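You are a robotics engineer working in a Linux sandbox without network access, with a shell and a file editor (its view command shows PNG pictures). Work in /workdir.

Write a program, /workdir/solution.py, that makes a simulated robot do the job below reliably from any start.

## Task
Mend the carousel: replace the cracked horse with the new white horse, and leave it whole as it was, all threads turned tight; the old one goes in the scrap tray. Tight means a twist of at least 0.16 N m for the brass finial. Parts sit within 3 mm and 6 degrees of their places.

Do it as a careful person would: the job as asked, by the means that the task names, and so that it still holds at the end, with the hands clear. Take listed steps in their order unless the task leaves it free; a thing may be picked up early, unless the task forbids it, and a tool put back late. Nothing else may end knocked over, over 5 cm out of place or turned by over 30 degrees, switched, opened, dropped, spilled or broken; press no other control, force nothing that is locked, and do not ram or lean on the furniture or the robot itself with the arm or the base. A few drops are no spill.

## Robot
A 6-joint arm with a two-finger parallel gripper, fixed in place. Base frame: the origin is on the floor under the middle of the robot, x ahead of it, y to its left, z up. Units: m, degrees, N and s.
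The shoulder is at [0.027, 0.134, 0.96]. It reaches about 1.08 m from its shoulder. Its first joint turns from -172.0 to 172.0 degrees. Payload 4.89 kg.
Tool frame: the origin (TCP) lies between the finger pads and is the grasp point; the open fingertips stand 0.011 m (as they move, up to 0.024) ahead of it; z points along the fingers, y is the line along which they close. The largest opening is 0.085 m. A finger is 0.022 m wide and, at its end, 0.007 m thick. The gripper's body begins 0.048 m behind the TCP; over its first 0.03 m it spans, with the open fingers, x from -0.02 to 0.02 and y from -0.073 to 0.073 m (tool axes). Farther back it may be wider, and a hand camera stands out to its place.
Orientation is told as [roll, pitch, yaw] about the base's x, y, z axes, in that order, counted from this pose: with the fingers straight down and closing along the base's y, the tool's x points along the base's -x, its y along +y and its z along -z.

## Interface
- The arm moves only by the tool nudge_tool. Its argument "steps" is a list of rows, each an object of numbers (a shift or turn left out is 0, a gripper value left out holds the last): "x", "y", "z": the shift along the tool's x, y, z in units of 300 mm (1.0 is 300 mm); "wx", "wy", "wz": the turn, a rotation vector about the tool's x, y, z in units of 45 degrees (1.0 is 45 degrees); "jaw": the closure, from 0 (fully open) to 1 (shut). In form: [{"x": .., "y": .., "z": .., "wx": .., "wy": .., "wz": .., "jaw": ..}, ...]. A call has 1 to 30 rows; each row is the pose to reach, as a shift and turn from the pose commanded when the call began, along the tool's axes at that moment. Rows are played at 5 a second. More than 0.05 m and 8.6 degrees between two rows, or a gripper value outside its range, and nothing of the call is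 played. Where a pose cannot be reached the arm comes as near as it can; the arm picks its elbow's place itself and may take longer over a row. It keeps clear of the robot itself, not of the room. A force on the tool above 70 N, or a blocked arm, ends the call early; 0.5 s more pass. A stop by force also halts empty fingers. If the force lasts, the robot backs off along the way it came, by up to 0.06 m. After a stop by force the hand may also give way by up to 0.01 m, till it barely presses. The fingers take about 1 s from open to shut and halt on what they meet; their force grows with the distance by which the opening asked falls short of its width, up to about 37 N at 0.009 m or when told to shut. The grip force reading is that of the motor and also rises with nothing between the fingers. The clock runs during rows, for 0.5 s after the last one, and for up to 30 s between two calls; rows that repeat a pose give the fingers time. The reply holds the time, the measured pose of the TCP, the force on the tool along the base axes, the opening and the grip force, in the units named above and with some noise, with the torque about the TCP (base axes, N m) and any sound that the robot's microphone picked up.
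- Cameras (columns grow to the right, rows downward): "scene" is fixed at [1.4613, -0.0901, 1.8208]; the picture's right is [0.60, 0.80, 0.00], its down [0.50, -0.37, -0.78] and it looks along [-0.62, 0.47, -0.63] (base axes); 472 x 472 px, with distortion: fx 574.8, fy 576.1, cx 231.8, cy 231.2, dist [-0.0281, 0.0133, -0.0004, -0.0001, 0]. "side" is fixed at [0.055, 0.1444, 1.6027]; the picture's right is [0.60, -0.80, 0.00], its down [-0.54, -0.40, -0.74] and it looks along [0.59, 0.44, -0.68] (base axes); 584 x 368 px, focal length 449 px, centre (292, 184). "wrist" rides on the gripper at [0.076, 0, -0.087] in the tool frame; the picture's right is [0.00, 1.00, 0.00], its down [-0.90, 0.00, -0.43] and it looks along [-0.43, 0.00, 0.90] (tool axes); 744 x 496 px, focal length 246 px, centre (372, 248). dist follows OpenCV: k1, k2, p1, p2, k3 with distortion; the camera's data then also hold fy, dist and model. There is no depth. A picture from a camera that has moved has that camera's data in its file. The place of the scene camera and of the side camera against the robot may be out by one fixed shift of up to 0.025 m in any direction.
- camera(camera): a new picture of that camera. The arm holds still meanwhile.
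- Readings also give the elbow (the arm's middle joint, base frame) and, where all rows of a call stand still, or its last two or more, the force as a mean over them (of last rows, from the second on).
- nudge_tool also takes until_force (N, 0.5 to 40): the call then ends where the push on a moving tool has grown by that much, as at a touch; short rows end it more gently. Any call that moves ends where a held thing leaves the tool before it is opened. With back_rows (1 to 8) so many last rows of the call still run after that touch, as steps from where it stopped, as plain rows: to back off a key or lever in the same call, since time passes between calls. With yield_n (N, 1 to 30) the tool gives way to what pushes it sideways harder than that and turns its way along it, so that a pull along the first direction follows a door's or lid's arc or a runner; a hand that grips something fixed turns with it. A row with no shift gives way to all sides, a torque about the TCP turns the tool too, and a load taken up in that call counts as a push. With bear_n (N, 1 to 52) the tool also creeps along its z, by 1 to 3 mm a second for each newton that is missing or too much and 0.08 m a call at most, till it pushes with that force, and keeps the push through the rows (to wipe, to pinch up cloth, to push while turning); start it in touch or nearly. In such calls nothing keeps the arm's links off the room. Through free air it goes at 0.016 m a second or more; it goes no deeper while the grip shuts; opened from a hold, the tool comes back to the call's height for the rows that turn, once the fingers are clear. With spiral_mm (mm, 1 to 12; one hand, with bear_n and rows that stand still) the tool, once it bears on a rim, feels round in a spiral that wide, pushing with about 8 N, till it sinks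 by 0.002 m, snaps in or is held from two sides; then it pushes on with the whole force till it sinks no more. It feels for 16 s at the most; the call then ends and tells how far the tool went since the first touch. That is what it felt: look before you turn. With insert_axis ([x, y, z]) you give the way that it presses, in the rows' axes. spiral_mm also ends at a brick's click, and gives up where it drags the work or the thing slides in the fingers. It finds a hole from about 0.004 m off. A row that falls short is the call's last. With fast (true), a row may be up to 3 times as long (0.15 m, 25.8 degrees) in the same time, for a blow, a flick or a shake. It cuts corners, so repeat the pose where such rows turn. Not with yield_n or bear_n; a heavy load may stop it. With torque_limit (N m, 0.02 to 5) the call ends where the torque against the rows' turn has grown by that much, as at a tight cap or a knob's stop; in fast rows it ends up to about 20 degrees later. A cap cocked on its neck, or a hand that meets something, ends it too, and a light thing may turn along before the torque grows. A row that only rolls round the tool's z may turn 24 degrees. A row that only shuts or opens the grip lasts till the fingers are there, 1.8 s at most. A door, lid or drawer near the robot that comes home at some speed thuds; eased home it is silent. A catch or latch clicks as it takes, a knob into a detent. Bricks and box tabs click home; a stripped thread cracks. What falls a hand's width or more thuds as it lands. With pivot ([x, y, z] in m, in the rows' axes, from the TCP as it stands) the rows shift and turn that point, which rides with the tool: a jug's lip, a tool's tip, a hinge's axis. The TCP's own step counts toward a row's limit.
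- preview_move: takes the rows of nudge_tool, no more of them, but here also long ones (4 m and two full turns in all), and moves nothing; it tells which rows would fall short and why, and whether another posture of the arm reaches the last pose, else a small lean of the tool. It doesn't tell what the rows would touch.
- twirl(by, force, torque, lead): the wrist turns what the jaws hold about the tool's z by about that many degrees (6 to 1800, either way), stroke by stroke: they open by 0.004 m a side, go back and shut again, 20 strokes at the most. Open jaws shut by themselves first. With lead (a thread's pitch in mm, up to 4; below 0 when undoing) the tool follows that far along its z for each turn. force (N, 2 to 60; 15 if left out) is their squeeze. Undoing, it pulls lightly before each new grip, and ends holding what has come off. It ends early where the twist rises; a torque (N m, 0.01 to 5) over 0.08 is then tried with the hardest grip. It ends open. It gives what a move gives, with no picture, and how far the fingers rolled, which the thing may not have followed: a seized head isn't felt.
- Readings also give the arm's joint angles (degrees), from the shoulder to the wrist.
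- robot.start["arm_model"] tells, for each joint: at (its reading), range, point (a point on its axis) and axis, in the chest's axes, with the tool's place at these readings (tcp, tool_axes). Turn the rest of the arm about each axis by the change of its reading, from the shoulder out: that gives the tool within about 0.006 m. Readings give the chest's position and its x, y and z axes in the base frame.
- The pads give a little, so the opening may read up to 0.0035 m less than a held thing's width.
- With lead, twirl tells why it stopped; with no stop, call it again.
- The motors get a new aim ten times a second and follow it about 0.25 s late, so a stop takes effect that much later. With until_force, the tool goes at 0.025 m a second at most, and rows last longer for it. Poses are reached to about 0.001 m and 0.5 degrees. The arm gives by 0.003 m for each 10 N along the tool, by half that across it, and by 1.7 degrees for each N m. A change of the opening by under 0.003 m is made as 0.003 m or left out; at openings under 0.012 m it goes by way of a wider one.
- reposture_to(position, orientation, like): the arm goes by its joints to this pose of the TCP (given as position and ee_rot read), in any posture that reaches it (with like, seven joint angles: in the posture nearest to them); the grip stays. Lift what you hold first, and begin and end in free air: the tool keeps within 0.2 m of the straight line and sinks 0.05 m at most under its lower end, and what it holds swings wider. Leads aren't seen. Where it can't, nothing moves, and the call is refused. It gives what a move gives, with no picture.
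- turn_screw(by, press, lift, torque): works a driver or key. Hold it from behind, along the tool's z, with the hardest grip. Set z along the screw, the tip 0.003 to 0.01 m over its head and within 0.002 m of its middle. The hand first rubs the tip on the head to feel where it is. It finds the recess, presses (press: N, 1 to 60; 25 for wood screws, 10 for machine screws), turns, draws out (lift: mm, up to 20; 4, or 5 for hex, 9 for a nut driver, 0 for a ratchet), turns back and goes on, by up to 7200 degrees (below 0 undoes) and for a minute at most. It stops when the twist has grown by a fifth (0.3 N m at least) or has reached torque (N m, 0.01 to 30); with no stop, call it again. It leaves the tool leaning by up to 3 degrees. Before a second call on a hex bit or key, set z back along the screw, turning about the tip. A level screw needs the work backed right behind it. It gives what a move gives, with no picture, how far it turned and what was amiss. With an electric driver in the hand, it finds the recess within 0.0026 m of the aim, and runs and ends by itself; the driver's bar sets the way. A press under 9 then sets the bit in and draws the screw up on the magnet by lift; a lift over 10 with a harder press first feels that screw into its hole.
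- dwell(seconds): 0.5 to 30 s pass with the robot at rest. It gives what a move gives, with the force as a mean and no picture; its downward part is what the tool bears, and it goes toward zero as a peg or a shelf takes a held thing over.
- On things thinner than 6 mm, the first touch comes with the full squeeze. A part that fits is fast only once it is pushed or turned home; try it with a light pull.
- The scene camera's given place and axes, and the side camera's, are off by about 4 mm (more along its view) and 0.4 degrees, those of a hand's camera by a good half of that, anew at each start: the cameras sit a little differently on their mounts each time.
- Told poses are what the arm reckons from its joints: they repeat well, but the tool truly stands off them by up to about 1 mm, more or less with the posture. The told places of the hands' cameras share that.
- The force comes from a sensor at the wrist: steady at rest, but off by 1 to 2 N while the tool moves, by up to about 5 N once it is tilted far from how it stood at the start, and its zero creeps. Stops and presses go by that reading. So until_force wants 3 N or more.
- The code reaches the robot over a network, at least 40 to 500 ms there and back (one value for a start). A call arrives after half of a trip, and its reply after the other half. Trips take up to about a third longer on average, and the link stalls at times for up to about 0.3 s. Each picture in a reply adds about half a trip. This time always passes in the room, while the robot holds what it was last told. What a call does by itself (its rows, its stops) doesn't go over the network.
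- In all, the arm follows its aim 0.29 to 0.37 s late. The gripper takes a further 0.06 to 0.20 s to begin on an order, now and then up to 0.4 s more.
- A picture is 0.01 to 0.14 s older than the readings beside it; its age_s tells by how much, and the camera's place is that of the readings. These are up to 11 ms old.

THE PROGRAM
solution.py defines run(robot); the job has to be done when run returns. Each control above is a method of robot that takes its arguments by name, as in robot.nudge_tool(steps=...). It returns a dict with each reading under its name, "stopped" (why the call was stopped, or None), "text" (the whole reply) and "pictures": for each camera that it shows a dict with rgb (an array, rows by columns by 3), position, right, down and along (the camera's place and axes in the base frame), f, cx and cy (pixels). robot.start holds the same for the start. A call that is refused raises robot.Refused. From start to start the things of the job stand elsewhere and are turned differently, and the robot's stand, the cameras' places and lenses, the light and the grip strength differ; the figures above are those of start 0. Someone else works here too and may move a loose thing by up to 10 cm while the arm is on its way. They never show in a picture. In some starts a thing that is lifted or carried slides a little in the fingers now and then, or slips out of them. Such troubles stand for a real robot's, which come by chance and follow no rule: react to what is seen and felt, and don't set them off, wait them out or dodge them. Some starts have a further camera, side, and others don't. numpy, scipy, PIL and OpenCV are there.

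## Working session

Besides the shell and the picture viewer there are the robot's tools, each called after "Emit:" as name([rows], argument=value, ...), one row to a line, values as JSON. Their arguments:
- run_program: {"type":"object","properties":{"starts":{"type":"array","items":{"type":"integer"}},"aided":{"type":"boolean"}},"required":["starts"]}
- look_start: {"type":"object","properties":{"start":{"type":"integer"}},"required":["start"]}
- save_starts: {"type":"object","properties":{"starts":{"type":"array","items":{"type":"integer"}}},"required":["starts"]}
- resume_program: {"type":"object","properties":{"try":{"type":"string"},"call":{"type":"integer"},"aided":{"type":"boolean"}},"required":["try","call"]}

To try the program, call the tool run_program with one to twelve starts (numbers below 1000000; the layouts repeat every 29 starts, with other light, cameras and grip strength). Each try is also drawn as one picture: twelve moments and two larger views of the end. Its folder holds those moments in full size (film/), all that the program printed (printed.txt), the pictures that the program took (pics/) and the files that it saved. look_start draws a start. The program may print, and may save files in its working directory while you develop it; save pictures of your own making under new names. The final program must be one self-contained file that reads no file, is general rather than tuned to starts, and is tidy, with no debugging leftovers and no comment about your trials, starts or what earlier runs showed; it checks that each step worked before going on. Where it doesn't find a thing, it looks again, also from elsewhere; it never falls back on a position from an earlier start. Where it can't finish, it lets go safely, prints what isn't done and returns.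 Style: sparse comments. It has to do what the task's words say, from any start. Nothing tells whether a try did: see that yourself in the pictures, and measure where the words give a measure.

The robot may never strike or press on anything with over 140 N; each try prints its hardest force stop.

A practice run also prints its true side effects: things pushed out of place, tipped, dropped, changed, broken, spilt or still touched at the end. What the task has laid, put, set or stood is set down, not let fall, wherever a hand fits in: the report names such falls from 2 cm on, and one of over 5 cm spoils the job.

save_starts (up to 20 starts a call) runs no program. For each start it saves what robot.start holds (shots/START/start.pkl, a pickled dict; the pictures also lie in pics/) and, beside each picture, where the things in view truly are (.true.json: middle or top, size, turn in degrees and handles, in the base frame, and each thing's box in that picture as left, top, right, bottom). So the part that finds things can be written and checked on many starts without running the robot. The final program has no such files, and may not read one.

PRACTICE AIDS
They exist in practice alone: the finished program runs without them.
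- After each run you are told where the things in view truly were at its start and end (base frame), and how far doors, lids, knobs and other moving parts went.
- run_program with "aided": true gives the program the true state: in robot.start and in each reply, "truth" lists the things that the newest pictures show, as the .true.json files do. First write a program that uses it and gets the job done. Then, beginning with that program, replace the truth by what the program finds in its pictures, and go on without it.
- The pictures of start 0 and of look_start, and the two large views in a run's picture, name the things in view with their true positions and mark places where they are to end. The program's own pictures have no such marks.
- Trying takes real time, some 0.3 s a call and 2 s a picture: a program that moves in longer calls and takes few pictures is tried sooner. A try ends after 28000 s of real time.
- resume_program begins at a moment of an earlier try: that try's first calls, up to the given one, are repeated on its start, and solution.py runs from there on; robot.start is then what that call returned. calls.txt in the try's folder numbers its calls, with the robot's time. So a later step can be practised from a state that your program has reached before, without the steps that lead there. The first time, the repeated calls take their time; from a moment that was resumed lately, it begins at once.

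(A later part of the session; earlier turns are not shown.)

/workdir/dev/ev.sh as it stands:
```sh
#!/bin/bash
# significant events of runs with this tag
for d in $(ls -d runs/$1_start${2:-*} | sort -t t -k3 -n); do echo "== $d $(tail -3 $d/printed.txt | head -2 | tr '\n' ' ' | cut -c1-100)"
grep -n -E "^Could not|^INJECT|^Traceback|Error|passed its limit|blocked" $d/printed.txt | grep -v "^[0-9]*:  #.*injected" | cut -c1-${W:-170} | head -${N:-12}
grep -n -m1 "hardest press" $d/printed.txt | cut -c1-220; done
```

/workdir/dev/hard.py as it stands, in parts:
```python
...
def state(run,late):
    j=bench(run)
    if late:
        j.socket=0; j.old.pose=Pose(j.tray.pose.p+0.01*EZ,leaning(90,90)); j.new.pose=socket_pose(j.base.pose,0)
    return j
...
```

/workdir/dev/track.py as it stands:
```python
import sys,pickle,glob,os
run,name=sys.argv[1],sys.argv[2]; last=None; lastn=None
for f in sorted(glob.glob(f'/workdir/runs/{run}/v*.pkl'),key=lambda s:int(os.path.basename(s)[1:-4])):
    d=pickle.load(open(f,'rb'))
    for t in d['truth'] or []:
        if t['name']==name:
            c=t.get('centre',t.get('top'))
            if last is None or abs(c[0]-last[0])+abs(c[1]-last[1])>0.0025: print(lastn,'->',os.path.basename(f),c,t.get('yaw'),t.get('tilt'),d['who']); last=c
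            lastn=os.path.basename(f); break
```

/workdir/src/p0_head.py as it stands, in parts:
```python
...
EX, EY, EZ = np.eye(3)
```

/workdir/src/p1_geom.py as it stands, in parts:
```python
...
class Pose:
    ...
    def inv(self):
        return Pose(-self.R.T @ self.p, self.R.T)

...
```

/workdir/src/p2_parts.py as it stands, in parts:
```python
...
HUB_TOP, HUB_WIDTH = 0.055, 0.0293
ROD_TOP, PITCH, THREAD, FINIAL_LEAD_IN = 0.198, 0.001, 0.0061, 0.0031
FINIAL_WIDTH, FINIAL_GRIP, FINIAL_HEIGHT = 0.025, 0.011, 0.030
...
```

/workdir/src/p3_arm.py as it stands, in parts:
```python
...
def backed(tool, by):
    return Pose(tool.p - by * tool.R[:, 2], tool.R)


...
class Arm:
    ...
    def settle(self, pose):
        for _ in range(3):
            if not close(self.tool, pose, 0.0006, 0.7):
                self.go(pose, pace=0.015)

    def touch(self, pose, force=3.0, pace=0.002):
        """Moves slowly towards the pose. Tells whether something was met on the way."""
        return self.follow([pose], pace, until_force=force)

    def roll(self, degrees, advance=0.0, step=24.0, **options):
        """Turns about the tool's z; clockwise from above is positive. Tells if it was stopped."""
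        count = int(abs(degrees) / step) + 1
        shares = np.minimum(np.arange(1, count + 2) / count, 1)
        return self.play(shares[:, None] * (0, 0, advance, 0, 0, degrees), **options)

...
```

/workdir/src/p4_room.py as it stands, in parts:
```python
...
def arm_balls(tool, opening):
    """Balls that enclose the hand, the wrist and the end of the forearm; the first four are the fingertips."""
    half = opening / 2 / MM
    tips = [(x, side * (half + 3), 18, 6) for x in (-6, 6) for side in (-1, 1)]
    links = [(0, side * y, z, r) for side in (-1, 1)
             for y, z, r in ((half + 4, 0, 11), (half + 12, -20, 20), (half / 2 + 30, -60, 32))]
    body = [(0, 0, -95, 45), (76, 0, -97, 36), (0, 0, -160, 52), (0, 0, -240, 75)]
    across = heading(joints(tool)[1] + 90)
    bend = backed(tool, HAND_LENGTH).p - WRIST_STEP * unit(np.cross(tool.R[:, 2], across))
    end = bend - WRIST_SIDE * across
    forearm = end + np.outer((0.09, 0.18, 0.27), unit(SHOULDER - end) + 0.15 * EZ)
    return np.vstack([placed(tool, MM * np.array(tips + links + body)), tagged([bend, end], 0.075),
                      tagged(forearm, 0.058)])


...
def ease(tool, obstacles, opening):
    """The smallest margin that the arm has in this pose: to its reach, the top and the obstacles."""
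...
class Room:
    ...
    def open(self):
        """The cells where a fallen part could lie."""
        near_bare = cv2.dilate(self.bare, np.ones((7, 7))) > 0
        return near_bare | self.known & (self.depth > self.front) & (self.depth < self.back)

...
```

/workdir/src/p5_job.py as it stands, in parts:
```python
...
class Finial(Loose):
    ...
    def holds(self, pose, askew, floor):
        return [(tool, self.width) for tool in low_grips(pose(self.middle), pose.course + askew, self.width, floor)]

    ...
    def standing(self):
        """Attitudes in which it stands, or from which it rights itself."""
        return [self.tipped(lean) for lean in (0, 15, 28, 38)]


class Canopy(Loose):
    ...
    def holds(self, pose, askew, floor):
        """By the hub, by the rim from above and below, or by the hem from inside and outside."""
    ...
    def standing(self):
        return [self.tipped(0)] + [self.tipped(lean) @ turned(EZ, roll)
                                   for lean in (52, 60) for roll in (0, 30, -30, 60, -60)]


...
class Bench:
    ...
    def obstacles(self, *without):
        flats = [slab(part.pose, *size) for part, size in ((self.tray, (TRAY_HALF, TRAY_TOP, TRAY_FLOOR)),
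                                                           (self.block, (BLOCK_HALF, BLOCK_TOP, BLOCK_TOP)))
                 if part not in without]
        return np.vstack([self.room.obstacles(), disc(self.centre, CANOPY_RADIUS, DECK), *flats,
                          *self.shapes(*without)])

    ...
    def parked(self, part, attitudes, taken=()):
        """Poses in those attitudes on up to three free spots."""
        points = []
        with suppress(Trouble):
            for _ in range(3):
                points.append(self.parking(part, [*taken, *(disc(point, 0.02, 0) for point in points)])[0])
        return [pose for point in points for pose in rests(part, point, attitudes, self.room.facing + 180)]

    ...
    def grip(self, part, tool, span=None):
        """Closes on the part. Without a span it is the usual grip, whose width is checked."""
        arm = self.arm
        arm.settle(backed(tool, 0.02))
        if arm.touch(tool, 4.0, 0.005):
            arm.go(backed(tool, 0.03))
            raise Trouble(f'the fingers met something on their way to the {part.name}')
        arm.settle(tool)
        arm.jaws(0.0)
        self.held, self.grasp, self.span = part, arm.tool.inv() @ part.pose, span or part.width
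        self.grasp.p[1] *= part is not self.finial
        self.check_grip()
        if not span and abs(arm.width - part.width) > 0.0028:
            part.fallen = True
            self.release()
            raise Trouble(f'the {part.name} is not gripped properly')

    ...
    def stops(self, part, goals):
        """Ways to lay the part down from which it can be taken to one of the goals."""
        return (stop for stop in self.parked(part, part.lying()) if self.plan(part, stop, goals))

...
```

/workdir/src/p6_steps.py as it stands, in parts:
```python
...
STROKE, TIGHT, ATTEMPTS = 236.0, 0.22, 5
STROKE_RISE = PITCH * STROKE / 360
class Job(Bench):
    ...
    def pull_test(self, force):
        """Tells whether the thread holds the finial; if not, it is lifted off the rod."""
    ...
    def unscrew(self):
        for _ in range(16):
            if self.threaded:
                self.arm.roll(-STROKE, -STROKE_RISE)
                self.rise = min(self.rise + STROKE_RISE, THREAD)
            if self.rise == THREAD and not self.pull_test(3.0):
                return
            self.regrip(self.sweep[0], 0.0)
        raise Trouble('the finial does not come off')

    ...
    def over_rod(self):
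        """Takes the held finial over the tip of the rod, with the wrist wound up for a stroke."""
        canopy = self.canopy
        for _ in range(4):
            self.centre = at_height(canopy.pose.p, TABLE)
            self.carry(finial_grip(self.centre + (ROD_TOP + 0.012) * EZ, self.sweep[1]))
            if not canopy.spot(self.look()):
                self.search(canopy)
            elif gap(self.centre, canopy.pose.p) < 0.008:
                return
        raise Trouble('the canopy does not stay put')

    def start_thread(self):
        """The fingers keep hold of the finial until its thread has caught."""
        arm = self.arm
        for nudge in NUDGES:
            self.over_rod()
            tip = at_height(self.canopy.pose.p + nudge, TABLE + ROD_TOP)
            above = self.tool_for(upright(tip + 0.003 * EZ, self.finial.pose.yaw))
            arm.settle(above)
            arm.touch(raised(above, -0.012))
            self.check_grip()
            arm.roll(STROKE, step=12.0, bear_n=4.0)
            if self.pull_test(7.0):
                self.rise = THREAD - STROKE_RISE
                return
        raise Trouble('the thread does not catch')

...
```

View /workdir/dev/m1.png

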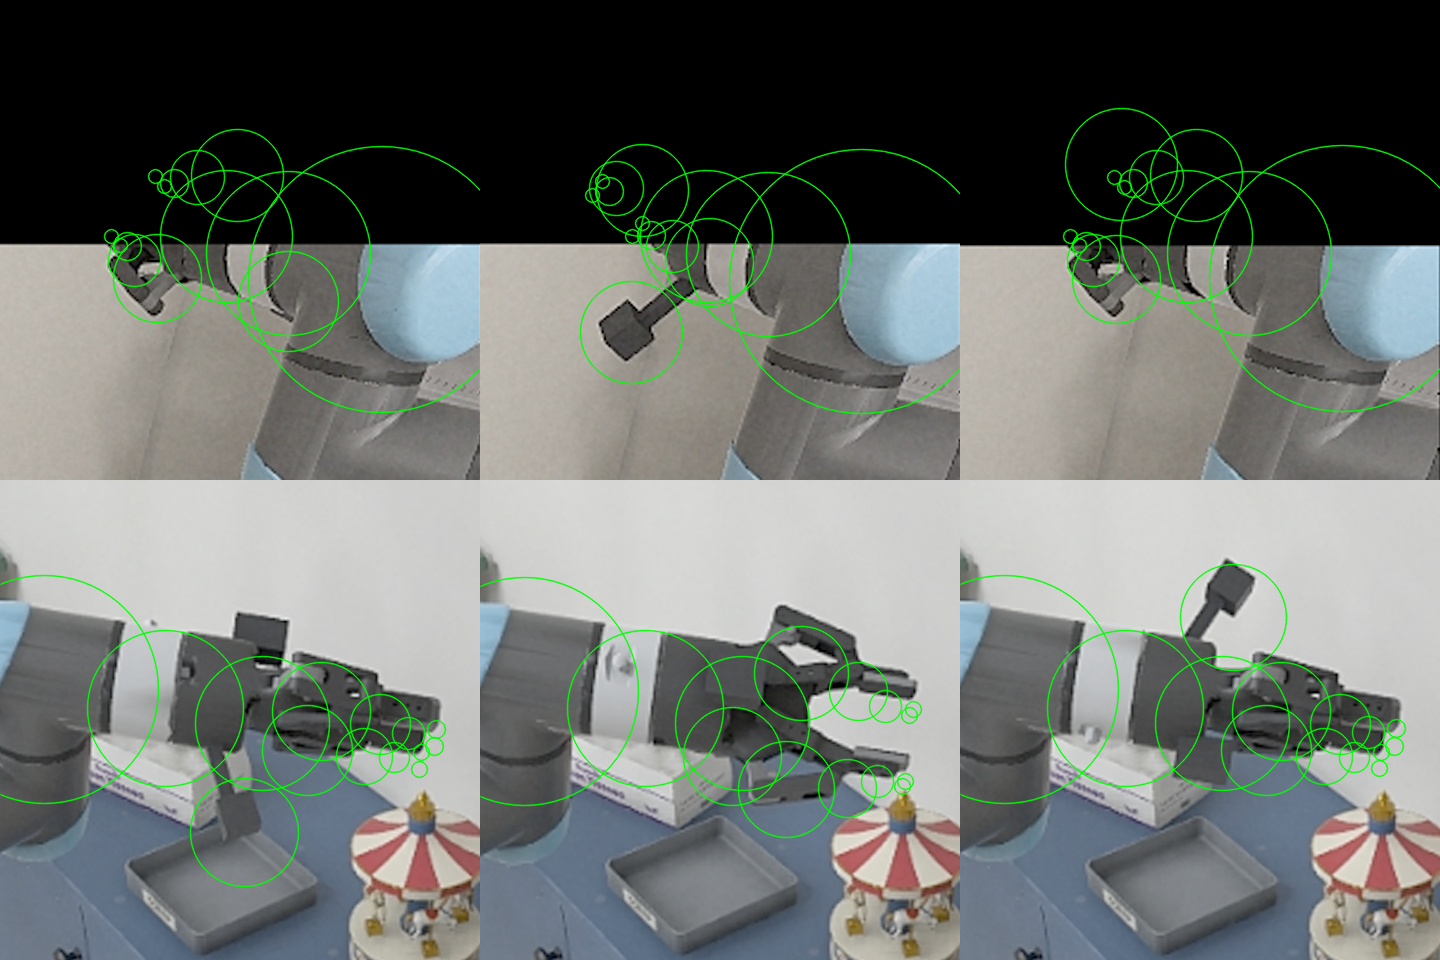

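```bash
cd /workdir; python3 - <<'E'
import re
def sub(f,a,b,n=1):
    s=open(f).read(); assert s.count(a)>=1,(f,a); open(f,'w').write(s.replace(a,b)) 
sub('src/p4_room.py',"body = [(0, 0, -95, 45), (76, 0, -97, 36), (0, 0, -160, 52), (0, 0, -240, 75)]","body = [(0, 0, -95, 45), (78, 0, -99, 30), (-42, 0, -102, 29), (0, 0, -160, 52), (0, 0, -240, 75)]")
sub('src/p2_parts.py',"ROD_TOP, PITCH, THREAD, FINIAL_LEAD_IN = 0.198, 0.001, 0.0061, 0.0031","ROD_TOP, PITCH, THREAD = 0.198, 0.001, 0.0061")
sub('src/p6_steps.py',"""                self.arm.roll(-STROKE, -STROKE_RISE)
                self.rise = min(self.rise + STROKE_RISE, THREAD)
""","""                self.rise = min(self.rise + STROKE_RISE, THREAD)
                share = 1.0 if self.rise < THREAD else 0.5
                self.arm.roll(-share * STROKE, -share * STROKE_RISE)
""")
sub('src/p6_steps.py',"""        \"\"\"Takes the held finial over the tip of the rod, with the wrist wound up for a stroke.\"\"\"
""","")
sub('src/p6_steps.py',"(ROD_TOP + 0.012) * EZ, self.sweep[1]))","(ROD_TOP + 0.012) * EZ, self.sweep[1] - STROKE / 2))")
sub('src/p6_steps.py',"""            arm.roll(STROKE, step=12.0, bear_n=4.0)
""","""            arm.roll(-STROKE / 2, bear_n=4.0)
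            arm.roll(STROKE, step=12.0, bear_n=4.0)
""")
sub('src/p5_job.py',"""        arm.settle(backed(tool, 0.02))
        if arm.touch(tool, 4.0, 0.005):""","""        arm.settle(backed(tool, 0.03))
        if arm.touch(tool, 4.0, 0.005):""")
E
dev/build.sh dev/hook.py
cat > dev/hard2.py <<'E'
from dev.hard import *
import time
for run,*c in CASES:
    j=state(run,True); p=fin(j,*c); part=j.finial; t=time.time()
    goals=j.parked(part,part.standing()); stops=list(j.stops(part,goals)); ob=j.obstacles(part)
    print(run,c,'goals',len(goals),'stops',len(stops),sorted({round(s.course) for s in stops}),'%.1f'%(time.time()-t))
    for askew in part.askews:
        for k,(tool,span) in enumerate(part.holds(p,askew,j.floor)):
            e=min(ease(backed(tool,by),ob,span+0.014) for by in (0,0.03))
            if e>-0.004:
                h=p.inv()@tool
                print('   ',askew,k,'%.0f'%(1000*e),'goal %.0f'%(1000*max(ease(g@h,ob,span+0.014) for g in goals)),'stop %.0f'%(1000*max([ease(g@h,ob,span+0.014) for g in stops]+[-1])))
E
python3 -m dev.hard2
```

```text
1963 solution.py
022_start10 [375, 937, 121, 12] goals 216 stops 18 [-170, -150, -130, -110, -90, -70, -50, -30, -10, 130, 150] 9.1
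022_start19 [804, 543, 90, -125] goals 216 stops 51 [-170, -150, -130, -110, -90, -70, -50, -30, -10, 10, 30, 50, 70, 90, 110, 130, 150, 170] 9.4
    0 2 -2 goal 16 stop 17
    25 0 8 goal 9 stop 16
    25 1 0 goal 9 stop 14
    25 2 12 goal 8 stop 17
    25 3 7 goal 9 stop 16
    55 0 16 goal -1000 stop 16
    55 1 4 goal -1000 stop 14
    55 2 7 goal -1000 stop 17
    55 3 6 goal -1000 stop 16
022_start19 [757, 569, 123, 35] goals 216 stops 51 [-170, -150, -130, -110, -90, -70, -50, -30, -10, 10, 30, 50, 70, 90, 110, 130, 150, 170] 9.8
    55 7 5 goal -1000 stop -1
    55 9 11 goal -1000 stop 1
    90 7 4 goal -1000 stop 0
    90 9 4 goal -1000 stop -9
022_start20 [583, 575, 123, 125] goals 216 stops 54 [-170, -150, -130, -110, -90, -70, -50, -30, -10, 10, 30, 50, 70, 130, 150, 170] 6.2
    0 0 -2 goal 7 stop 16
    0 4 -1 goal -1000 stop 17
    0 5 -1 goal -1000 stop 18
    0 6 -1 goal -1000 stop 14
    0 7 -1 goal -1000 stop 8
    0 8 -1 goal -1000 stop 11
    0 9 -1 goal -1000 stop 9
    25 0 -2 goal 0 stop 16
    25 2 -1 goal -1000 stop 17
    25 3 -2 goal 1 stop 16
    25 4 -0 goal -1000 stop 17
    25 5 0 goal -1000 stop 18
    25 6 0 goal -1000 stop 11
    25 8 -1 goal -1000 stop 17
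    25 9 -2 goal -1000 stop 11
    -25 5 1 goal -1000 stop 17
    -25 6 1 goal -1000 stop 9
    -25 7 0 goal -1000 stop 17
    -25 8 0 goal -1000 stop 16
    -25 9 1 goal -1000 stop 16
    55 0 -0 goal -1000 stop 16
    55 1 -0 goal -1000 stop 14
    55 2 -0 goal -1000 stop 17
    55 3 -0 goal -1000 stop 16
    55 4 0 goal -1000 stop 17
    55 5 1 goal -1000 stop 13
    55 6 1 goal -1000 stop 13
    -55 5 -0 goal -1000 stop 15
    -55 6 -0 goal -1000 stop 18
    -55 7 -1 goal -1000 stop 17
    -55 8 -1 goal -1000 stop 17
    -55 9 -1 goal -1000 stop 16
    90 5 -2 goal -1000 stop 16
    90 8 -2 goal -1000 stop 17
022_start23 [662, 580, 123, 80] goals 216 stops 7 [-170, -150, -130, -110, -90, -10, 30] 8.3
    0 9 -3 goal -1000 stop -1000
    25 9 9 goal -1000 stop -1000
    55 7 8 goal -1000 stop -1000
    55 9 7 goal -1000 stop -1000
    90 8 -3 goal -1000 stop -16
022_start18 [523, 691, 0, 0] goals 216 stops 14 [-170, -150, -130, -110, -90, -70, -50, -30, -10, 10, 30, 150, 170] 11.4
```

Emit:
run_program(starts=[30,32,34,36,38,40,42,44,46,48], aided=true)

```text
start 30: the program ran to its end; ended at 464 s after 239 calls; force stops 0; side effects: none; picture: runs/025_start30/film.png
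truly, at the start (base frame, m): carousel base middle [0.474, 0.638, 0.899], turned 10.0 degrees; white horse middle [0.664, 0.503, 0.855], turned 13.0 degrees; white horse middle [0.523, 0.647, 0.891], turned 100.0 degrees; white horse middle [0.465, 0.687, 0.891], turned -170.0 degrees; white horse middle [0.425, 0.629, 0.891], turned -80.0 degrees; striped canopy middle [0.474, 0.638, 0.961], turned 10.0 degrees; brass finial middle [0.474, 0.638, 1.004], turned 10.0 degrees; cracked horse middle [0.483, 0.589, 0.891], turned 10.0 degrees; scrap tray top [0.255, 0.565, 0.804], turned 0.0 degrees; scrap tray middle [0.255, 0.565, 0.817], turned 0.0 degrees
truly, at the end (base frame, m): carousel base middle [0.474, 0.638, 0.899], turned 10.0 degrees; white horse middle [0.483, 0.588, 0.891], turned 10.0 degrees; white horse middle [0.522, 0.647, 0.891], turned 100.0 degrees; white horse middle [0.464, 0.687, 0.891], turned -170.0 degrees; white horse middle [0.425, 0.628, 0.891], turned -80.0 degrees; striped canopy middle [0.473, 0.637, 0.961], turned 10.0 degrees; brass finial middle [0.474, 0.638, 1.004], turned 57.0 degrees; cracked horse middle [0.253, 0.557, 0.811], turned -29.0 degrees; scrap tray top [0.255, 0.565, 0.804], turned 0.0 degrees; scrap tray middle [0.255, 0.565, 0.817], turned 0.0 degrees; wooden block middle [0.663, 0.503, 0.808], turned 13.0 degrees
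truly, parts that move: top wrapping sideboard drawer slides from 0 (shut) to 308 (open) mm: 0 at the start, 0 to 0 on the way, 0 at the end; middle wrapping sideboard drawer slides from 0 (shut) to 308 (open) mm: 0 at the start, 0 to 0 on the way, 0 at the end
                                                                                                                                                                                                                                                                                                                                                                                                                                                                                                                                                                                                                                                                                                                                                                                                                                                                                                                                                                                                                                                                                                                                                                                                                                                                                                                                                                                                                                                                                                                                                                                                                                                                                                                                                                                                                                                                                                                                                                                                                                                                                                                                                                                                                          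                                                                                                                                                                                                                                                                                                                                                                        .

start 32: the program ran to its end; ended at 501 s after 230 calls; force stops 0; side effects: none; picture: runs/025_start32/film.png
truly, at the start (base frame, m): carousel base middle [0.535, 0.653, 0.899], turned -1.0 degrees; white horse middle [0.747, 0.613, 0.855], turned -30.0 degrees; white horse middle [0.585, 0.653, 0.891], turned 89.0 degrees; white horse middle [0.535, 0.703, 0.891], turned 179.0 degrees; white horse middle [0.485, 0.653, 0.891], turned -91.0 degrees; striped canopy middle [0.535, 0.653, 0.961], turned -1.0 degrees; brass finial middle [0.535, 0.653, 1.004], turned -1.0 degrees; cracked horse middle [0.535, 0.603, 0.891], turned -1.0 degrees; scrap tray top [0.305, 0.665, 0.804], turned 0.0 degrees
truly, at the end (base frame, m): carousel base middle [0.535, 0.653, 0.899], turned -1.0 degrees; white horse middle [0.535, 0.603, 0.891], turned -2.0 degrees; white horse middle [0.585, 0.653, 0.891], turned 89.0 degrees; white horse middle [0.535, 0.703, 0.891], turned 179.0 degrees; white horse middle [0.485, 0.653, 0.891], turned -91.0 degrees; striped canopy middle [0.535, 0.653, 0.961], turned -1.0 degrees; brass finial middle [0.535, 0.653, 1.004], turned 63.0 degrees; cracked horse middle [0.297, 0.668, 0.811], turned -119.0 degrees; scrap tray top [0.305, 0.665, 0.804], turned 0.0 degrees; scrap tray middle [0.305, 0.665, 0.817], turned 0.0 degrees
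truly, parts that move: top wrapping sideboard drawer slides from 0 (shut) to 308 (open) mm: 0 at the start, 0 to 0 on the way, 0 at the end; middle wrapping sideboard drawer slides from 0 (shut) to 308 (open) mm: 0 at the start, 0 to 0 on the way, 0 at the end
                                                                                                                                                                                                                                                                                                                                                                                                                                                                                                                                                                                                                                                                                                                                                                                                                                                                                                                                                                                                                                                                                                                                                                                                                                                                                                                                                                                                                                                                                                                                                                                                                                                                                                                                                                                                                                                                                                                                                                                                                                                                                                                                                                                                                          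                                                                                                                                                                                                                                                                                                                                                                        .

start 34: the program ran to its end; ended at 464 s after 233 calls; force stops 0; side effects: none; picture: runs/025_start34/film.png
truly, at the start (base frame, m): carousel base middle [0.47, 0.58, 0.899], turned 9.0 degrees; white horse middle [0.62, 0.541, 0.855], turned -11.0 degrees; white horse middle [0.519, 0.588, 0.891], turned 99.0 degrees; white horse middle [0.461, 0.629, 0.891], turned -171.0 degrees; white horse middle [0.421, 0.571, 0.891], turned -81.0 degrees; striped canopy middle [0.47, 0.58, 0.961], turned 9.0 degrees; brass finial middle [0.47, 0.58, 1.004], turned 9.0 degrees; cracked horse middle [0.479, 0.53, 0.891], turned 9.0 degrees; scrap tray top [0.255, 0.565, 0.804], turned 0.0 degrees; tissue box middle [-0.001, 0.629, 0.836], turned 18.0 degrees
truly, at the end (base frame, m): carousel base middle [0.469, 0.579, 0.899], turned 9.0 degrees; white horse middle [0.478, 0.53, 0.891], turned 8.0 degrees; white horse middle [0.519, 0.588, 0.891], turned 99.0 degrees; white horse middle [0.461, 0.628, 0.891], turned -171.0 degrees; white horse middle [0.42, 0.57, 0.891], turned -81.0 degrees; striped canopy middle [0.469, 0.579, 0.961], turned 9.0 degrees; brass finial middle [0.469, 0.579, 1.004], turned 81.0 degrees; cracked horse middle [0.25, 0.558, 0.811], turned -30.0 degrees; scrap tray top [0.255, 0.565, 0.804], turned 0.0 degrees; scrap tray middle [0.255, 0.565, 0.817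], turned 0.0 degrees; wooden block middle [0.619, 0.542, 0.808], turned -11.0 degrees
truly, parts that move: top wrapping sideboard drawer slides from 0 (shut) to 308 (open) mm: 0 at the start, 0 to 0 on the way, 0 at the end; middle wrapping sideboard drawer slides from 0 (shut) to 308 (open) mm: 0 at the start, 0 to 0 on the way, 0 at the end
                                                                                                                                                                                                                                                                                                                                                                                                                                                                                                                                                                                                                                                                                                                                                                                                                                                                                                                                                                                                                                                                                                                                                                                                                                                                                                                                                                                                                                                                                                                                                                                                                                                                                                                                                                                                                                                                                                                                                                                                                                                                                                                                   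                                                                                                                                                                                                                                                                                                                                                                                                                                                               .

start 36: the program ran to its end; ended at 486 s after 222 calls; force stops 0; side effects: none; picture: runs/025_start36/film.png
truly, at the start (base frame, m): carousel base middle [0.59, 0.6, 0.899], turned 8.0 degrees; white horse middle [0.781, 0.551, 0.855], turned -25.0 degrees; white horse middle [0.639, 0.608, 0.891], turned 98.0 degrees; white horse middle [0.581, 0.649, 0.891], turned -172.0 degrees; white horse middle [0.54, 0.592, 0.891], turned -82.0 degrees; striped canopy middle [0.59, 0.6, 0.961], turned 8.0 degrees; brass finial middle [0.59, 0.6, 1.004], turned 8.0 degrees; cracked horse middle [0.598, 0.55, 0.891], turned 8.0 degrees; scrap tray top [0.355, 0.615, 0.804], turned 0.0 degrees
truly, at the end (base frame, m): carousel base middle [0.589, 0.6, 0.899], turned 9.0 degrees; white horse middle [0.598, 0.551, 0.891], turned 8.0 degrees; white horse middle [0.639, 0.608, 0.891], turned 99.0 degrees; white horse middle [0.581, 0.649, 0.891], turned -171.0 degrees; white horse middle [0.54, 0.591, 0.891], turned -81.0 degrees; striped canopy middle [0.589, 0.6, 0.961], turned 8.0 degrees; brass finial middle [0.589, 0.6, 1.004], turned 82.0 degrees; cracked horse middle [0.347, 0.609, 0.811], turned -71.0 degrees; scrap tray top [0.354, 0.615, 0.804], turned 0.0 degrees; scrap tray middle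 [0.354, 0.615, 0.817], turned 0.0 degrees
truly, parts that move: top wrapping sideboard drawer slides from 0 (shut) to 308 (open) mm: 0 at the start, 0 to 0 on the way, 0 at the end; middle wrapping sideboard drawer slides from 0 (shut) to 308 (open) mm: 0 at the start, 0 to 0 on the way, 0 at the end
                                                                                                                                                                                                                                                                                                                                                                                                                                                                                                                                                                                                                                                                                                                                                                                                                                                                                                                                                                                                                                                                                                                                                                                                                                                                                                                                                                                                                                                                                                                                                                                                                                                                                                                                                                                                                                                                                                                                                                                                                                                                                                                                                                               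                                                                                                                                                                                                                                                                                                                                                                                                                   .

start 38: the program ran to its end; ended at 454 s after 232 calls; force stops 0; side effects: none; picture: runs/025_start38/film.png
truly, at the start (base frame, m): carousel base middle [0.522, 0.709, 0.899], turned 23.0 degrees; white horse middle [0.74, 0.655, 0.855], turned -22.0 degrees; white horse middle [0.568, 0.73, 0.891], turned 113.0 degrees; white horse middle [0.502, 0.755, 0.891], turned -157.0 degrees; white horse middle [0.476, 0.689, 0.891], turned -67.0 degrees; striped canopy middle [0.522, 0.709, 0.961], turned 23.0 degrees; brass finial middle [0.522, 0.709, 1.004], turned 23.0 degrees; cracked horse middle [0.542, 0.664, 0.891], turned 23.0 degrees; scrap tray top [0.305, 0.715, 0.804], turned 0.0 degrees
truly, at the end (base frame, m): carousel base middle [0.522, 0.71, 0.899], turned 23.0 degrees; white horse middle [0.543, 0.664, 0.891], turned 22.0 degrees; white horse middle [0.568, 0.73, 0.891], turned 113.0 degrees; white horse middle [0.502, 0.755, 0.891], turned -157.0 degrees; white horse middle [0.477, 0.69, 0.891], turned -67.0 degrees; striped canopy middle [0.522, 0.71, 0.961], turned 23.0 degrees; brass finial middle [0.522, 0.71, 1.004], turned 94.0 degrees; cracked horse middle [0.299, 0.719, 0.811], turned -137.0 degrees; scrap tray top [0.305, 0.715, 0.804], turned 0.0 degrees; scrap tray middle [0.305, 0.715, 0.817],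 turned 0.0 degrees
truly, parts that move: top wrapping sideboard drawer slides from 0 (shut) to 308 (open) mm: 0 at the start, 0 to 0 on the way, 0 at the end; middle wrapping sideboard drawer slides from 0 (shut) to 308 (open) mm: 0 at the start, 0 to 0 on the way, 0 at the end
                                                                                                                                                                                                                                                                                                                                                                                                                                                                                                                                                                                                                                                                                                                                                                                                                                                                                                                                                                                                                                                                                                                                                                                                                                                                                                                                                                                                                                                                                                                                                                                                                                                                                                                                                                                                                                                                                                                                                                                                                                                                                                                                                                                                      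                                                                                                                                                                                                                                                                                                                                                                                            .

start 40: the program ran to its end; ended at 803 s after 466 calls; force stops 0; side effects: none; picture: runs/025_start40/film.png
truly, at the start (base frame, m): carousel base middle [0.477, 0.629, 0.899], turned -10.0 degrees; white horse middle [0.655, 0.584, 0.855], turned -24.0 degrees; white horse middle [0.526, 0.622, 0.891], turned 80.0 degrees; white horse middle [0.427, 0.637, 0.891], turned -100.0 degrees; striped canopy middle [0.477, 0.629, 0.961], turned -10.0 degrees; brass finial middle [0.477, 0.629, 1.004], turned -10.0 degrees; cracked horse middle [0.469, 0.58, 0.891], turned -10.0 degrees; scrap tray top [0.255, 0.615, 0.804], turned 0.0 degrees
truly, at the end (base frame, m): carousel base middle [0.477, 0.629, 0.899], turned -10.0 degrees; white horse middle [0.469, 0.579, 0.891], turned -10.0 degrees; white horse middle [0.526, 0.621, 0.891], turned 80.0 degrees; white horse middle [0.427, 0.636, 0.891], turned -100.0 degrees; striped canopy middle [0.477, 0.628, 0.961], turned -10.0 degrees; brass finial middle [0.477, 0.629, 1.004], turned 74.0 degrees; cracked horse middle [0.252, 0.606, 0.811], turned -29.0 degrees; scrap tray top [0.255, 0.614, 0.804], turned 0.0 degrees; scrap tray middle [0.255, 0.614, 0.817], turned 0.0 degrees; wooden block middle [0.654, 0.584, 0.808], turned -24.0 degrees
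truly, parts that move: top wrapping sideboard drawer slides from 0 (shut) to 308 (open) mm: 0 at the start, 0 to 0 on the way, 0 at the end; middle wrapping sideboard drawer slides from 0 (shut) to 308 (open) mm: 0 at the start, 0 to 0 on the way, 0 at the end
                                                                                                                                                                                                                                                                                                                                                                                                                                                                                                                                                                                                                                                                                                                                                                                                                                                                                                                                                                                                                                                                                                                                                                                                                                                                                                                                                                                                                                                                                                                                                                                                                                                                                                                                                                                                                                                                                                                                                                                                                                                                                                                                                                                                                          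                                                                                                                                                                                                                                                                                                                                                                        .

start 42: the program ran to its end; ended at 539 s after 232 calls; force stops 0; side effects: none; picture: runs/025_start42/film.png
truly, at the start (base frame, m): carousel base middle [0.448, 0.727, 0.899], turned -7.0 degrees; white horse middle [0.651, 0.511, 0.855], turned -18.0 degrees; white horse middle [0.498, 0.722, 0.891], turned 83.0 degrees; white horse middle [0.454, 0.777, 0.891], turned 173.0 degrees; white horse middle [0.399, 0.732, 0.891], turned -97.0 degrees; striped canopy middle [0.448, 0.727, 0.961], turned -7.0 degrees; brass finial middle [0.448, 0.727, 1.004], turned -7.0 degrees; cracked horse middle [0.443, 0.677, 0.891], turned -7.0 degrees; scrap tray top [0.255, 0.565, 0.804], turned 0.0 degrees
truly, at the end (base frame, m): carousel base middle [0.448, 0.727, 0.899], turned -7.0 degrees; white horse middle [0.443, 0.677, 0.891], turned -8.0 degrees; white horse middle [0.498, 0.722, 0.891], turned 83.0 degrees; white horse middle [0.454, 0.777, 0.891], turned 173.0 degrees; striped canopy middle [0.448, 0.728, 0.961], turned -7.0 degrees; brass finial middle [0.448, 0.727, 1.004], turned -172.0 degrees; cracked horse middle [0.252, 0.573, 0.811], turned -167.0 degrees; scrap tray top [0.255, 0.566, 0.804], turned 0.0 degrees; scrap tray middle [0.255, 0.566, 0.817], turned 0.0 degrees
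truly, parts that move: top wrapping sideboard drawer slides from 0 (shut) to 308 (open) mm: 0 at the start, 0 to 0 on the way, 0 at the end; right wrapping sideboard door turns from 0 (shut) to 108 (open) degrees: 0 at the start, 0 to 0 on the way, 0 at the end; middle wrapping sideboard drawer slides from 0 (shut) to 308 (open) mm: 0 at the start, 0 to 0 on the way, 0 at the end
                                                                                                                                                                                                                                                                                                                                                                                                                                                                                                                                                                                                                                                                                                                                                                                                                                                                                                                                                                                                                                                                                                                                                                                                                                                                                                                                                                                                                                                                                                                                                                                                                                                                                                                                                                                                                                                                                                                                                                                                                                                                                                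                                                                                                                                                                                                                                                                                                                                                                                                                                                                                                  .

start 44: the program ran to its end; ended at 450 s after 240 calls; force stops 0; side effects: none; picture: runs/025_start44/film.png
truly, at the start (base frame, m): carousel base middle [0.424, 0.555, 0.899], turned 14.0 degrees; white horse middle [0.591, 0.492, 0.855], turned 2.0 degrees; white horse middle [0.472, 0.568, 0.891], turned 104.0 degrees; white horse middle [0.376, 0.542, 0.891], turned -76.0 degrees; striped canopy middle [0.424, 0.555, 0.961], turned 14.0 degrees; brass finial middle [0.424, 0.555, 1.004], turned 14.0 degrees; cracked horse middle [0.437, 0.507, 0.891], turned 14.0 degrees; scrap tray top [0.205, 0.565, 0.804], turned 0.0 degrees
truly, at the end (base frame, m): carousel base middle [0.425, 0.555, 0.899], turned 16.0 degrees; white horse middle [0.441, 0.507, 0.891], turned 16.0 degrees; white horse middle [0.473, 0.569, 0.891], turned 106.0 degrees; white horse middle [0.378, 0.539, 0.891], turned -74.0 degrees; striped canopy middle [0.425, 0.555, 0.961], turned -44.0 degrees; brass finial middle [0.425, 0.555, 1.004], turned 88.0 degrees; cracked horse middle [0.202, 0.558, 0.811], turned -24.0 degrees; scrap tray top [0.205, 0.565, 0.804], turned 0.0 degrees; scrap tray middle [0.205, 0.565, 0.817], turned 0.0 degrees; wooden block middle [0.59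, 0.492, 0.808], turned 2.0 degrees
truly, parts that move: top wrapping sideboard drawer slides from 0 (shut) to 308 (open) mm: 0 at the start, 0 to 0 on the way, 0 at the end; middle wrapping sideboard drawer slides from 0 (shut) to 308 (open) mm: 0 at the start, 0 to 0 on the way, 0 at the end
                                                                                                                                                                                                                                                                                                                                                                                                                                                                                                                                                                                                                                                                                                                                                                                                                                                                                                                                                                                                                                                                                                                                                                                                                                                                                                                                                                                                                                                                                                                                                                                                                                                                                                                                                                                                                                                                                                                                                                                                                                                                                                                                                                                      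                                                                                                                                                                                                                                                                                                                                                                                                            .

start 46: the program ran to its end; ended at 499 s after 224 calls; force stops 0; side effects: none; picture: runs/025_start46/film.png
truly, at the start (base frame, m): carousel base middle [0.462, 0.596, 0.899], turned -19.0 degrees; white horse middle [0.704, 0.581, 0.855], turned -3.0 degrees; white horse middle [0.509, 0.581, 0.891], turned 71.0 degrees; white horse middle [0.478, 0.644, 0.891], turned 161.0 degrees; white horse middle [0.414, 0.612, 0.891], turned -109.0 degrees; striped canopy middle [0.462, 0.596, 0.961], turned -19.0 degrees; brass finial middle [0.462, 0.596, 1.004], turned -19.0 degrees; cracked horse middle [0.446, 0.549, 0.891], turned -19.0 degrees; scrap tray top [0.255, 0.615, 0.804], turned 0.0 degrees
truly, at the end (base frame, m): carousel base middle [0.462, 0.596, 0.899], turned -19.0 degrees; white horse middle [0.446, 0.549, 0.891], turned -20.0 degrees; white horse middle [0.51, 0.581, 0.891], turned 71.0 degrees; white horse middle [0.478, 0.644, 0.891], turned 161.0 degrees; white horse middle [0.415, 0.612, 0.891], turned -109.0 degrees; striped canopy middle [0.462, 0.597, 0.961], turned -19.0 degrees; brass finial middle [0.462, 0.596, 1.004], turned 48.0 degrees; cracked horse middle [0.252, 0.608, 0.811], turned -17.0 degrees; scrap tray top [0.255, 0.615, 0.804], turned 0.0 degrees; scrap tray middle [0.255, 0.615, 0.817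], turned 0.0 degrees
truly, parts that move: top wrapping sideboard drawer slides from 0 (shut) to 308 (open) mm: 0 at the start, 0 to 0 on the way, 0 at the end; middle wrapping sideboard drawer slides from 0 (shut) to 308 (open) mm: 0 at the start, 0 to 0 on the way, 0 at the end
                                                                                                                                                                                                                                                                                                                                                                                                                                                                                                                                                                                                                                                                                                                                                                                                                                                                                                                                                                                                                                                                                                                                                                                                                                                                                                                                                                                                                                                                                                                                                                                                                                                                                                                                                                                                                                                                                                                                                                                                                                                                                                                                                                                                    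                                                                                                                                                                                                                                                                                                                                                                                              .

start 48: the program ran to its end; ended at 623 s after 271 calls; force stops 0; side effects: none; picture: runs/025_start48/film.png
truly, at the start (base frame, m): carousel base middle [0.622, 0.593, 0.899], turned -30.0 degrees; white horse middle [0.858, 0.477, 0.855], turned -5.0 degrees; white horse middle [0.666, 0.569, 0.891], turned 60.0 degrees; white horse middle [0.646, 0.637, 0.891], turned 150.0 degrees; white horse middle [0.578, 0.617, 0.891], turned -120.0 degrees; striped canopy middle [0.622, 0.593, 0.961], turned -30.0 degrees; brass finial middle [0.622, 0.593, 1.004], turned -30.0 degrees; cracked horse middle [0.598, 0.549, 0.891], turned -30.0 degrees; scrap tray top [0.405, 0.515, 0.804], turned 0.0 degrees
truly, at the end (base frame, m): carousel base middle [0.621, 0.589, 0.899], turned -55.0 degrees; white horse middle [0.58, 0.559, 0.891], turned -55.0 degrees; white horse middle [0.65, 0.548, 0.891], turned 35.0 degrees; white horse middle [0.661, 0.618, 0.891], turned 125.0 degrees; white horse middle [0.591, 0.629, 0.891], turned -145.0 degrees; striped canopy middle [0.62, 0.589, 0.961], turned -84.0 degrees; brass finial middle [0.621, 0.589, 1.004], turned 11.0 degrees; cracked horse middle [0.401, 0.507, 0.811], turned -27.0 degrees; scrap tray top [0.405, 0.514, 0.804], turned 0.0 degrees; scrap tray middle [0.405, 0.514, 0.817], turned 0.0 degrees
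truly, parts that move: top wrapping sideboard drawer slides from 0 (shut) to 308 (open) mm: 0 at the start, 0 to 0 on the way, 0 at the end; middle wrapping sideboard drawer slides from 0 (shut) to 308 (open) mm: 0 at the start, 0 to 0 on the way, 0 at the end
                                                                                                                                                                                                                                                                                                                                                                                                                                                                                                                                                                                                                                                                                                                                                                                                                                                                                                                                                                                                                                                                                                                                                                                                                                                                                                                                                                                                                                                                                                                                                                                                                                                                                                                                                                                                                                                                                                                                                                                                                                                                                                                                                                                                                          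                                                                                                                                                                                                                                                                                                                                                                        .
```

```bash
cd /workdir; dev/ev.sh 025; for s in 30 32 34 36 38 40 42 44 46 48; do echo $s $(grep -c "unscrew.pull_test.touch" runs/025_start$s/printed.txt) $(grep -c "start_thread.pull_test.touch" runs/025_start$s/printed.txt); done; grep -n "start_thread" runs/025_start30/printed.txt | cut -c1-200; python3 dev/track.py 025_start48 'carousel base'
```

```text
== runs/025_start30 The carousel is mended. CPU 14 
== runs/025_start32 The carousel is mended. CPU 14 
== runs/025_start34 The carousel is mended. CPU 15 
== runs/025_start36 The carousel is mended. CPU 14 
== runs/025_start38 The carousel is mended. CPU 14 
== runs/025_start40 The carousel is mended. CPU 34 
361:Could not fit the new horse: the new horse does not sit in its socket.
417:Could not fit the new horse: stopped in row 5: the held thing left the tool; the commanded pose is now the measured one.
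502:Could not screw the finial tight: stopped in row 4: the held thing left the tool; the commanded pose is now the measured one.
== runs/025_start42 The carousel is mended. CPU 14 
== runs/025_start44 The carousel is mended. CPU 14 
== runs/025_start46 The carousel is mended. CPU 14 
== runs/025_start48 The carousel is mended. CPU 14 
290:Could not screw the finial tight: the finial does not get tight.
30 1 1
32 1 1
34 1 1
36 1 1
38 1 1
40 1 1
42 1 1
44 1 1
46 1 1
48 1 1
230:  #178 330.5 screw_on.start_thread.over_rod.carry.go [0.4741, 0.6377, 1.0351] [0.0, -0.1, 88.7] F[-0.28, -0.32, 0.03] T0.00 w0.0248 g37 q6 -42  
231:LOOK v37 #179 330.5 screw_on.start_thread.over_rod.look [0.4741, 0.6377, 1.0351] [0.0, -0.1, 88.7]
234:  #180 331.9 screw_on.start_thread.settle.go [0.4742, 0.638, 1.0267] [0.0, -0.1, 88.7] F[-0.1, -0.4, 0.0] T0.00 w0.0248 g37 q6 -42  
235:  #181 333.1 screw_on.start_thread.settle.go [0.4741, 0.638, 1.0268] [0.0, -0.1, 88.7] F[-0.2, -0.1, 0.0] T-0.01 w0.0248 g36 q6 -42  
236:  #182 334.2 screw_on.start_thread.settle.go [0.4738, 0.637, 1.0271] [0.5, 0.0, 88.7] F[-0.1, -0.4, -0.3] T0.00 w0.0248 g37 q6 -42  
237:  #183 335.9 screw_on.start_thread.touch [0.4746, 0.6375, 1.0215] [0.4, -0.1, 88.7] F[0.1, -0.2, 0.9] T-0.01 w0.0248 g37 q6 -42 stopped in row 5: TOUCH 
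238:  #184 338.1 screw_on.start_thread.roll [0.474, 0.6376, 1.0198] [-0.2, -0.3, -153.7] F[-0.4, 0.0, 3.0] T-0.21 w0.0244 g37 q6 -160  
239:  #185 343.0 screw_on.start_thread.roll [0.4746, 0.6375, 1.019] [0.0, 0.3, -29.3] F[-0.2, -0.9, 3.4] T0.03 w0.0244 g37 q6 76  
240:  #186 344.6 screw_on.start_thread.pull_test.touch [0.4747, 0.6375, 1.0191] [-0.2, 0.4, -29.2] F[-0.5, -1.3, -1.2] T0.00 w0.0244 g36 q6 76 stopped in row 5: TOUCH 
None -> v00.pkl [0.622, 0.593, 0.899] -30.0 0 survey.search
v37.pkl -> v38.pkl [0.624, 0.591, 0.899] -51.0 0 screw_on.grip_on_rod.sight.look
```

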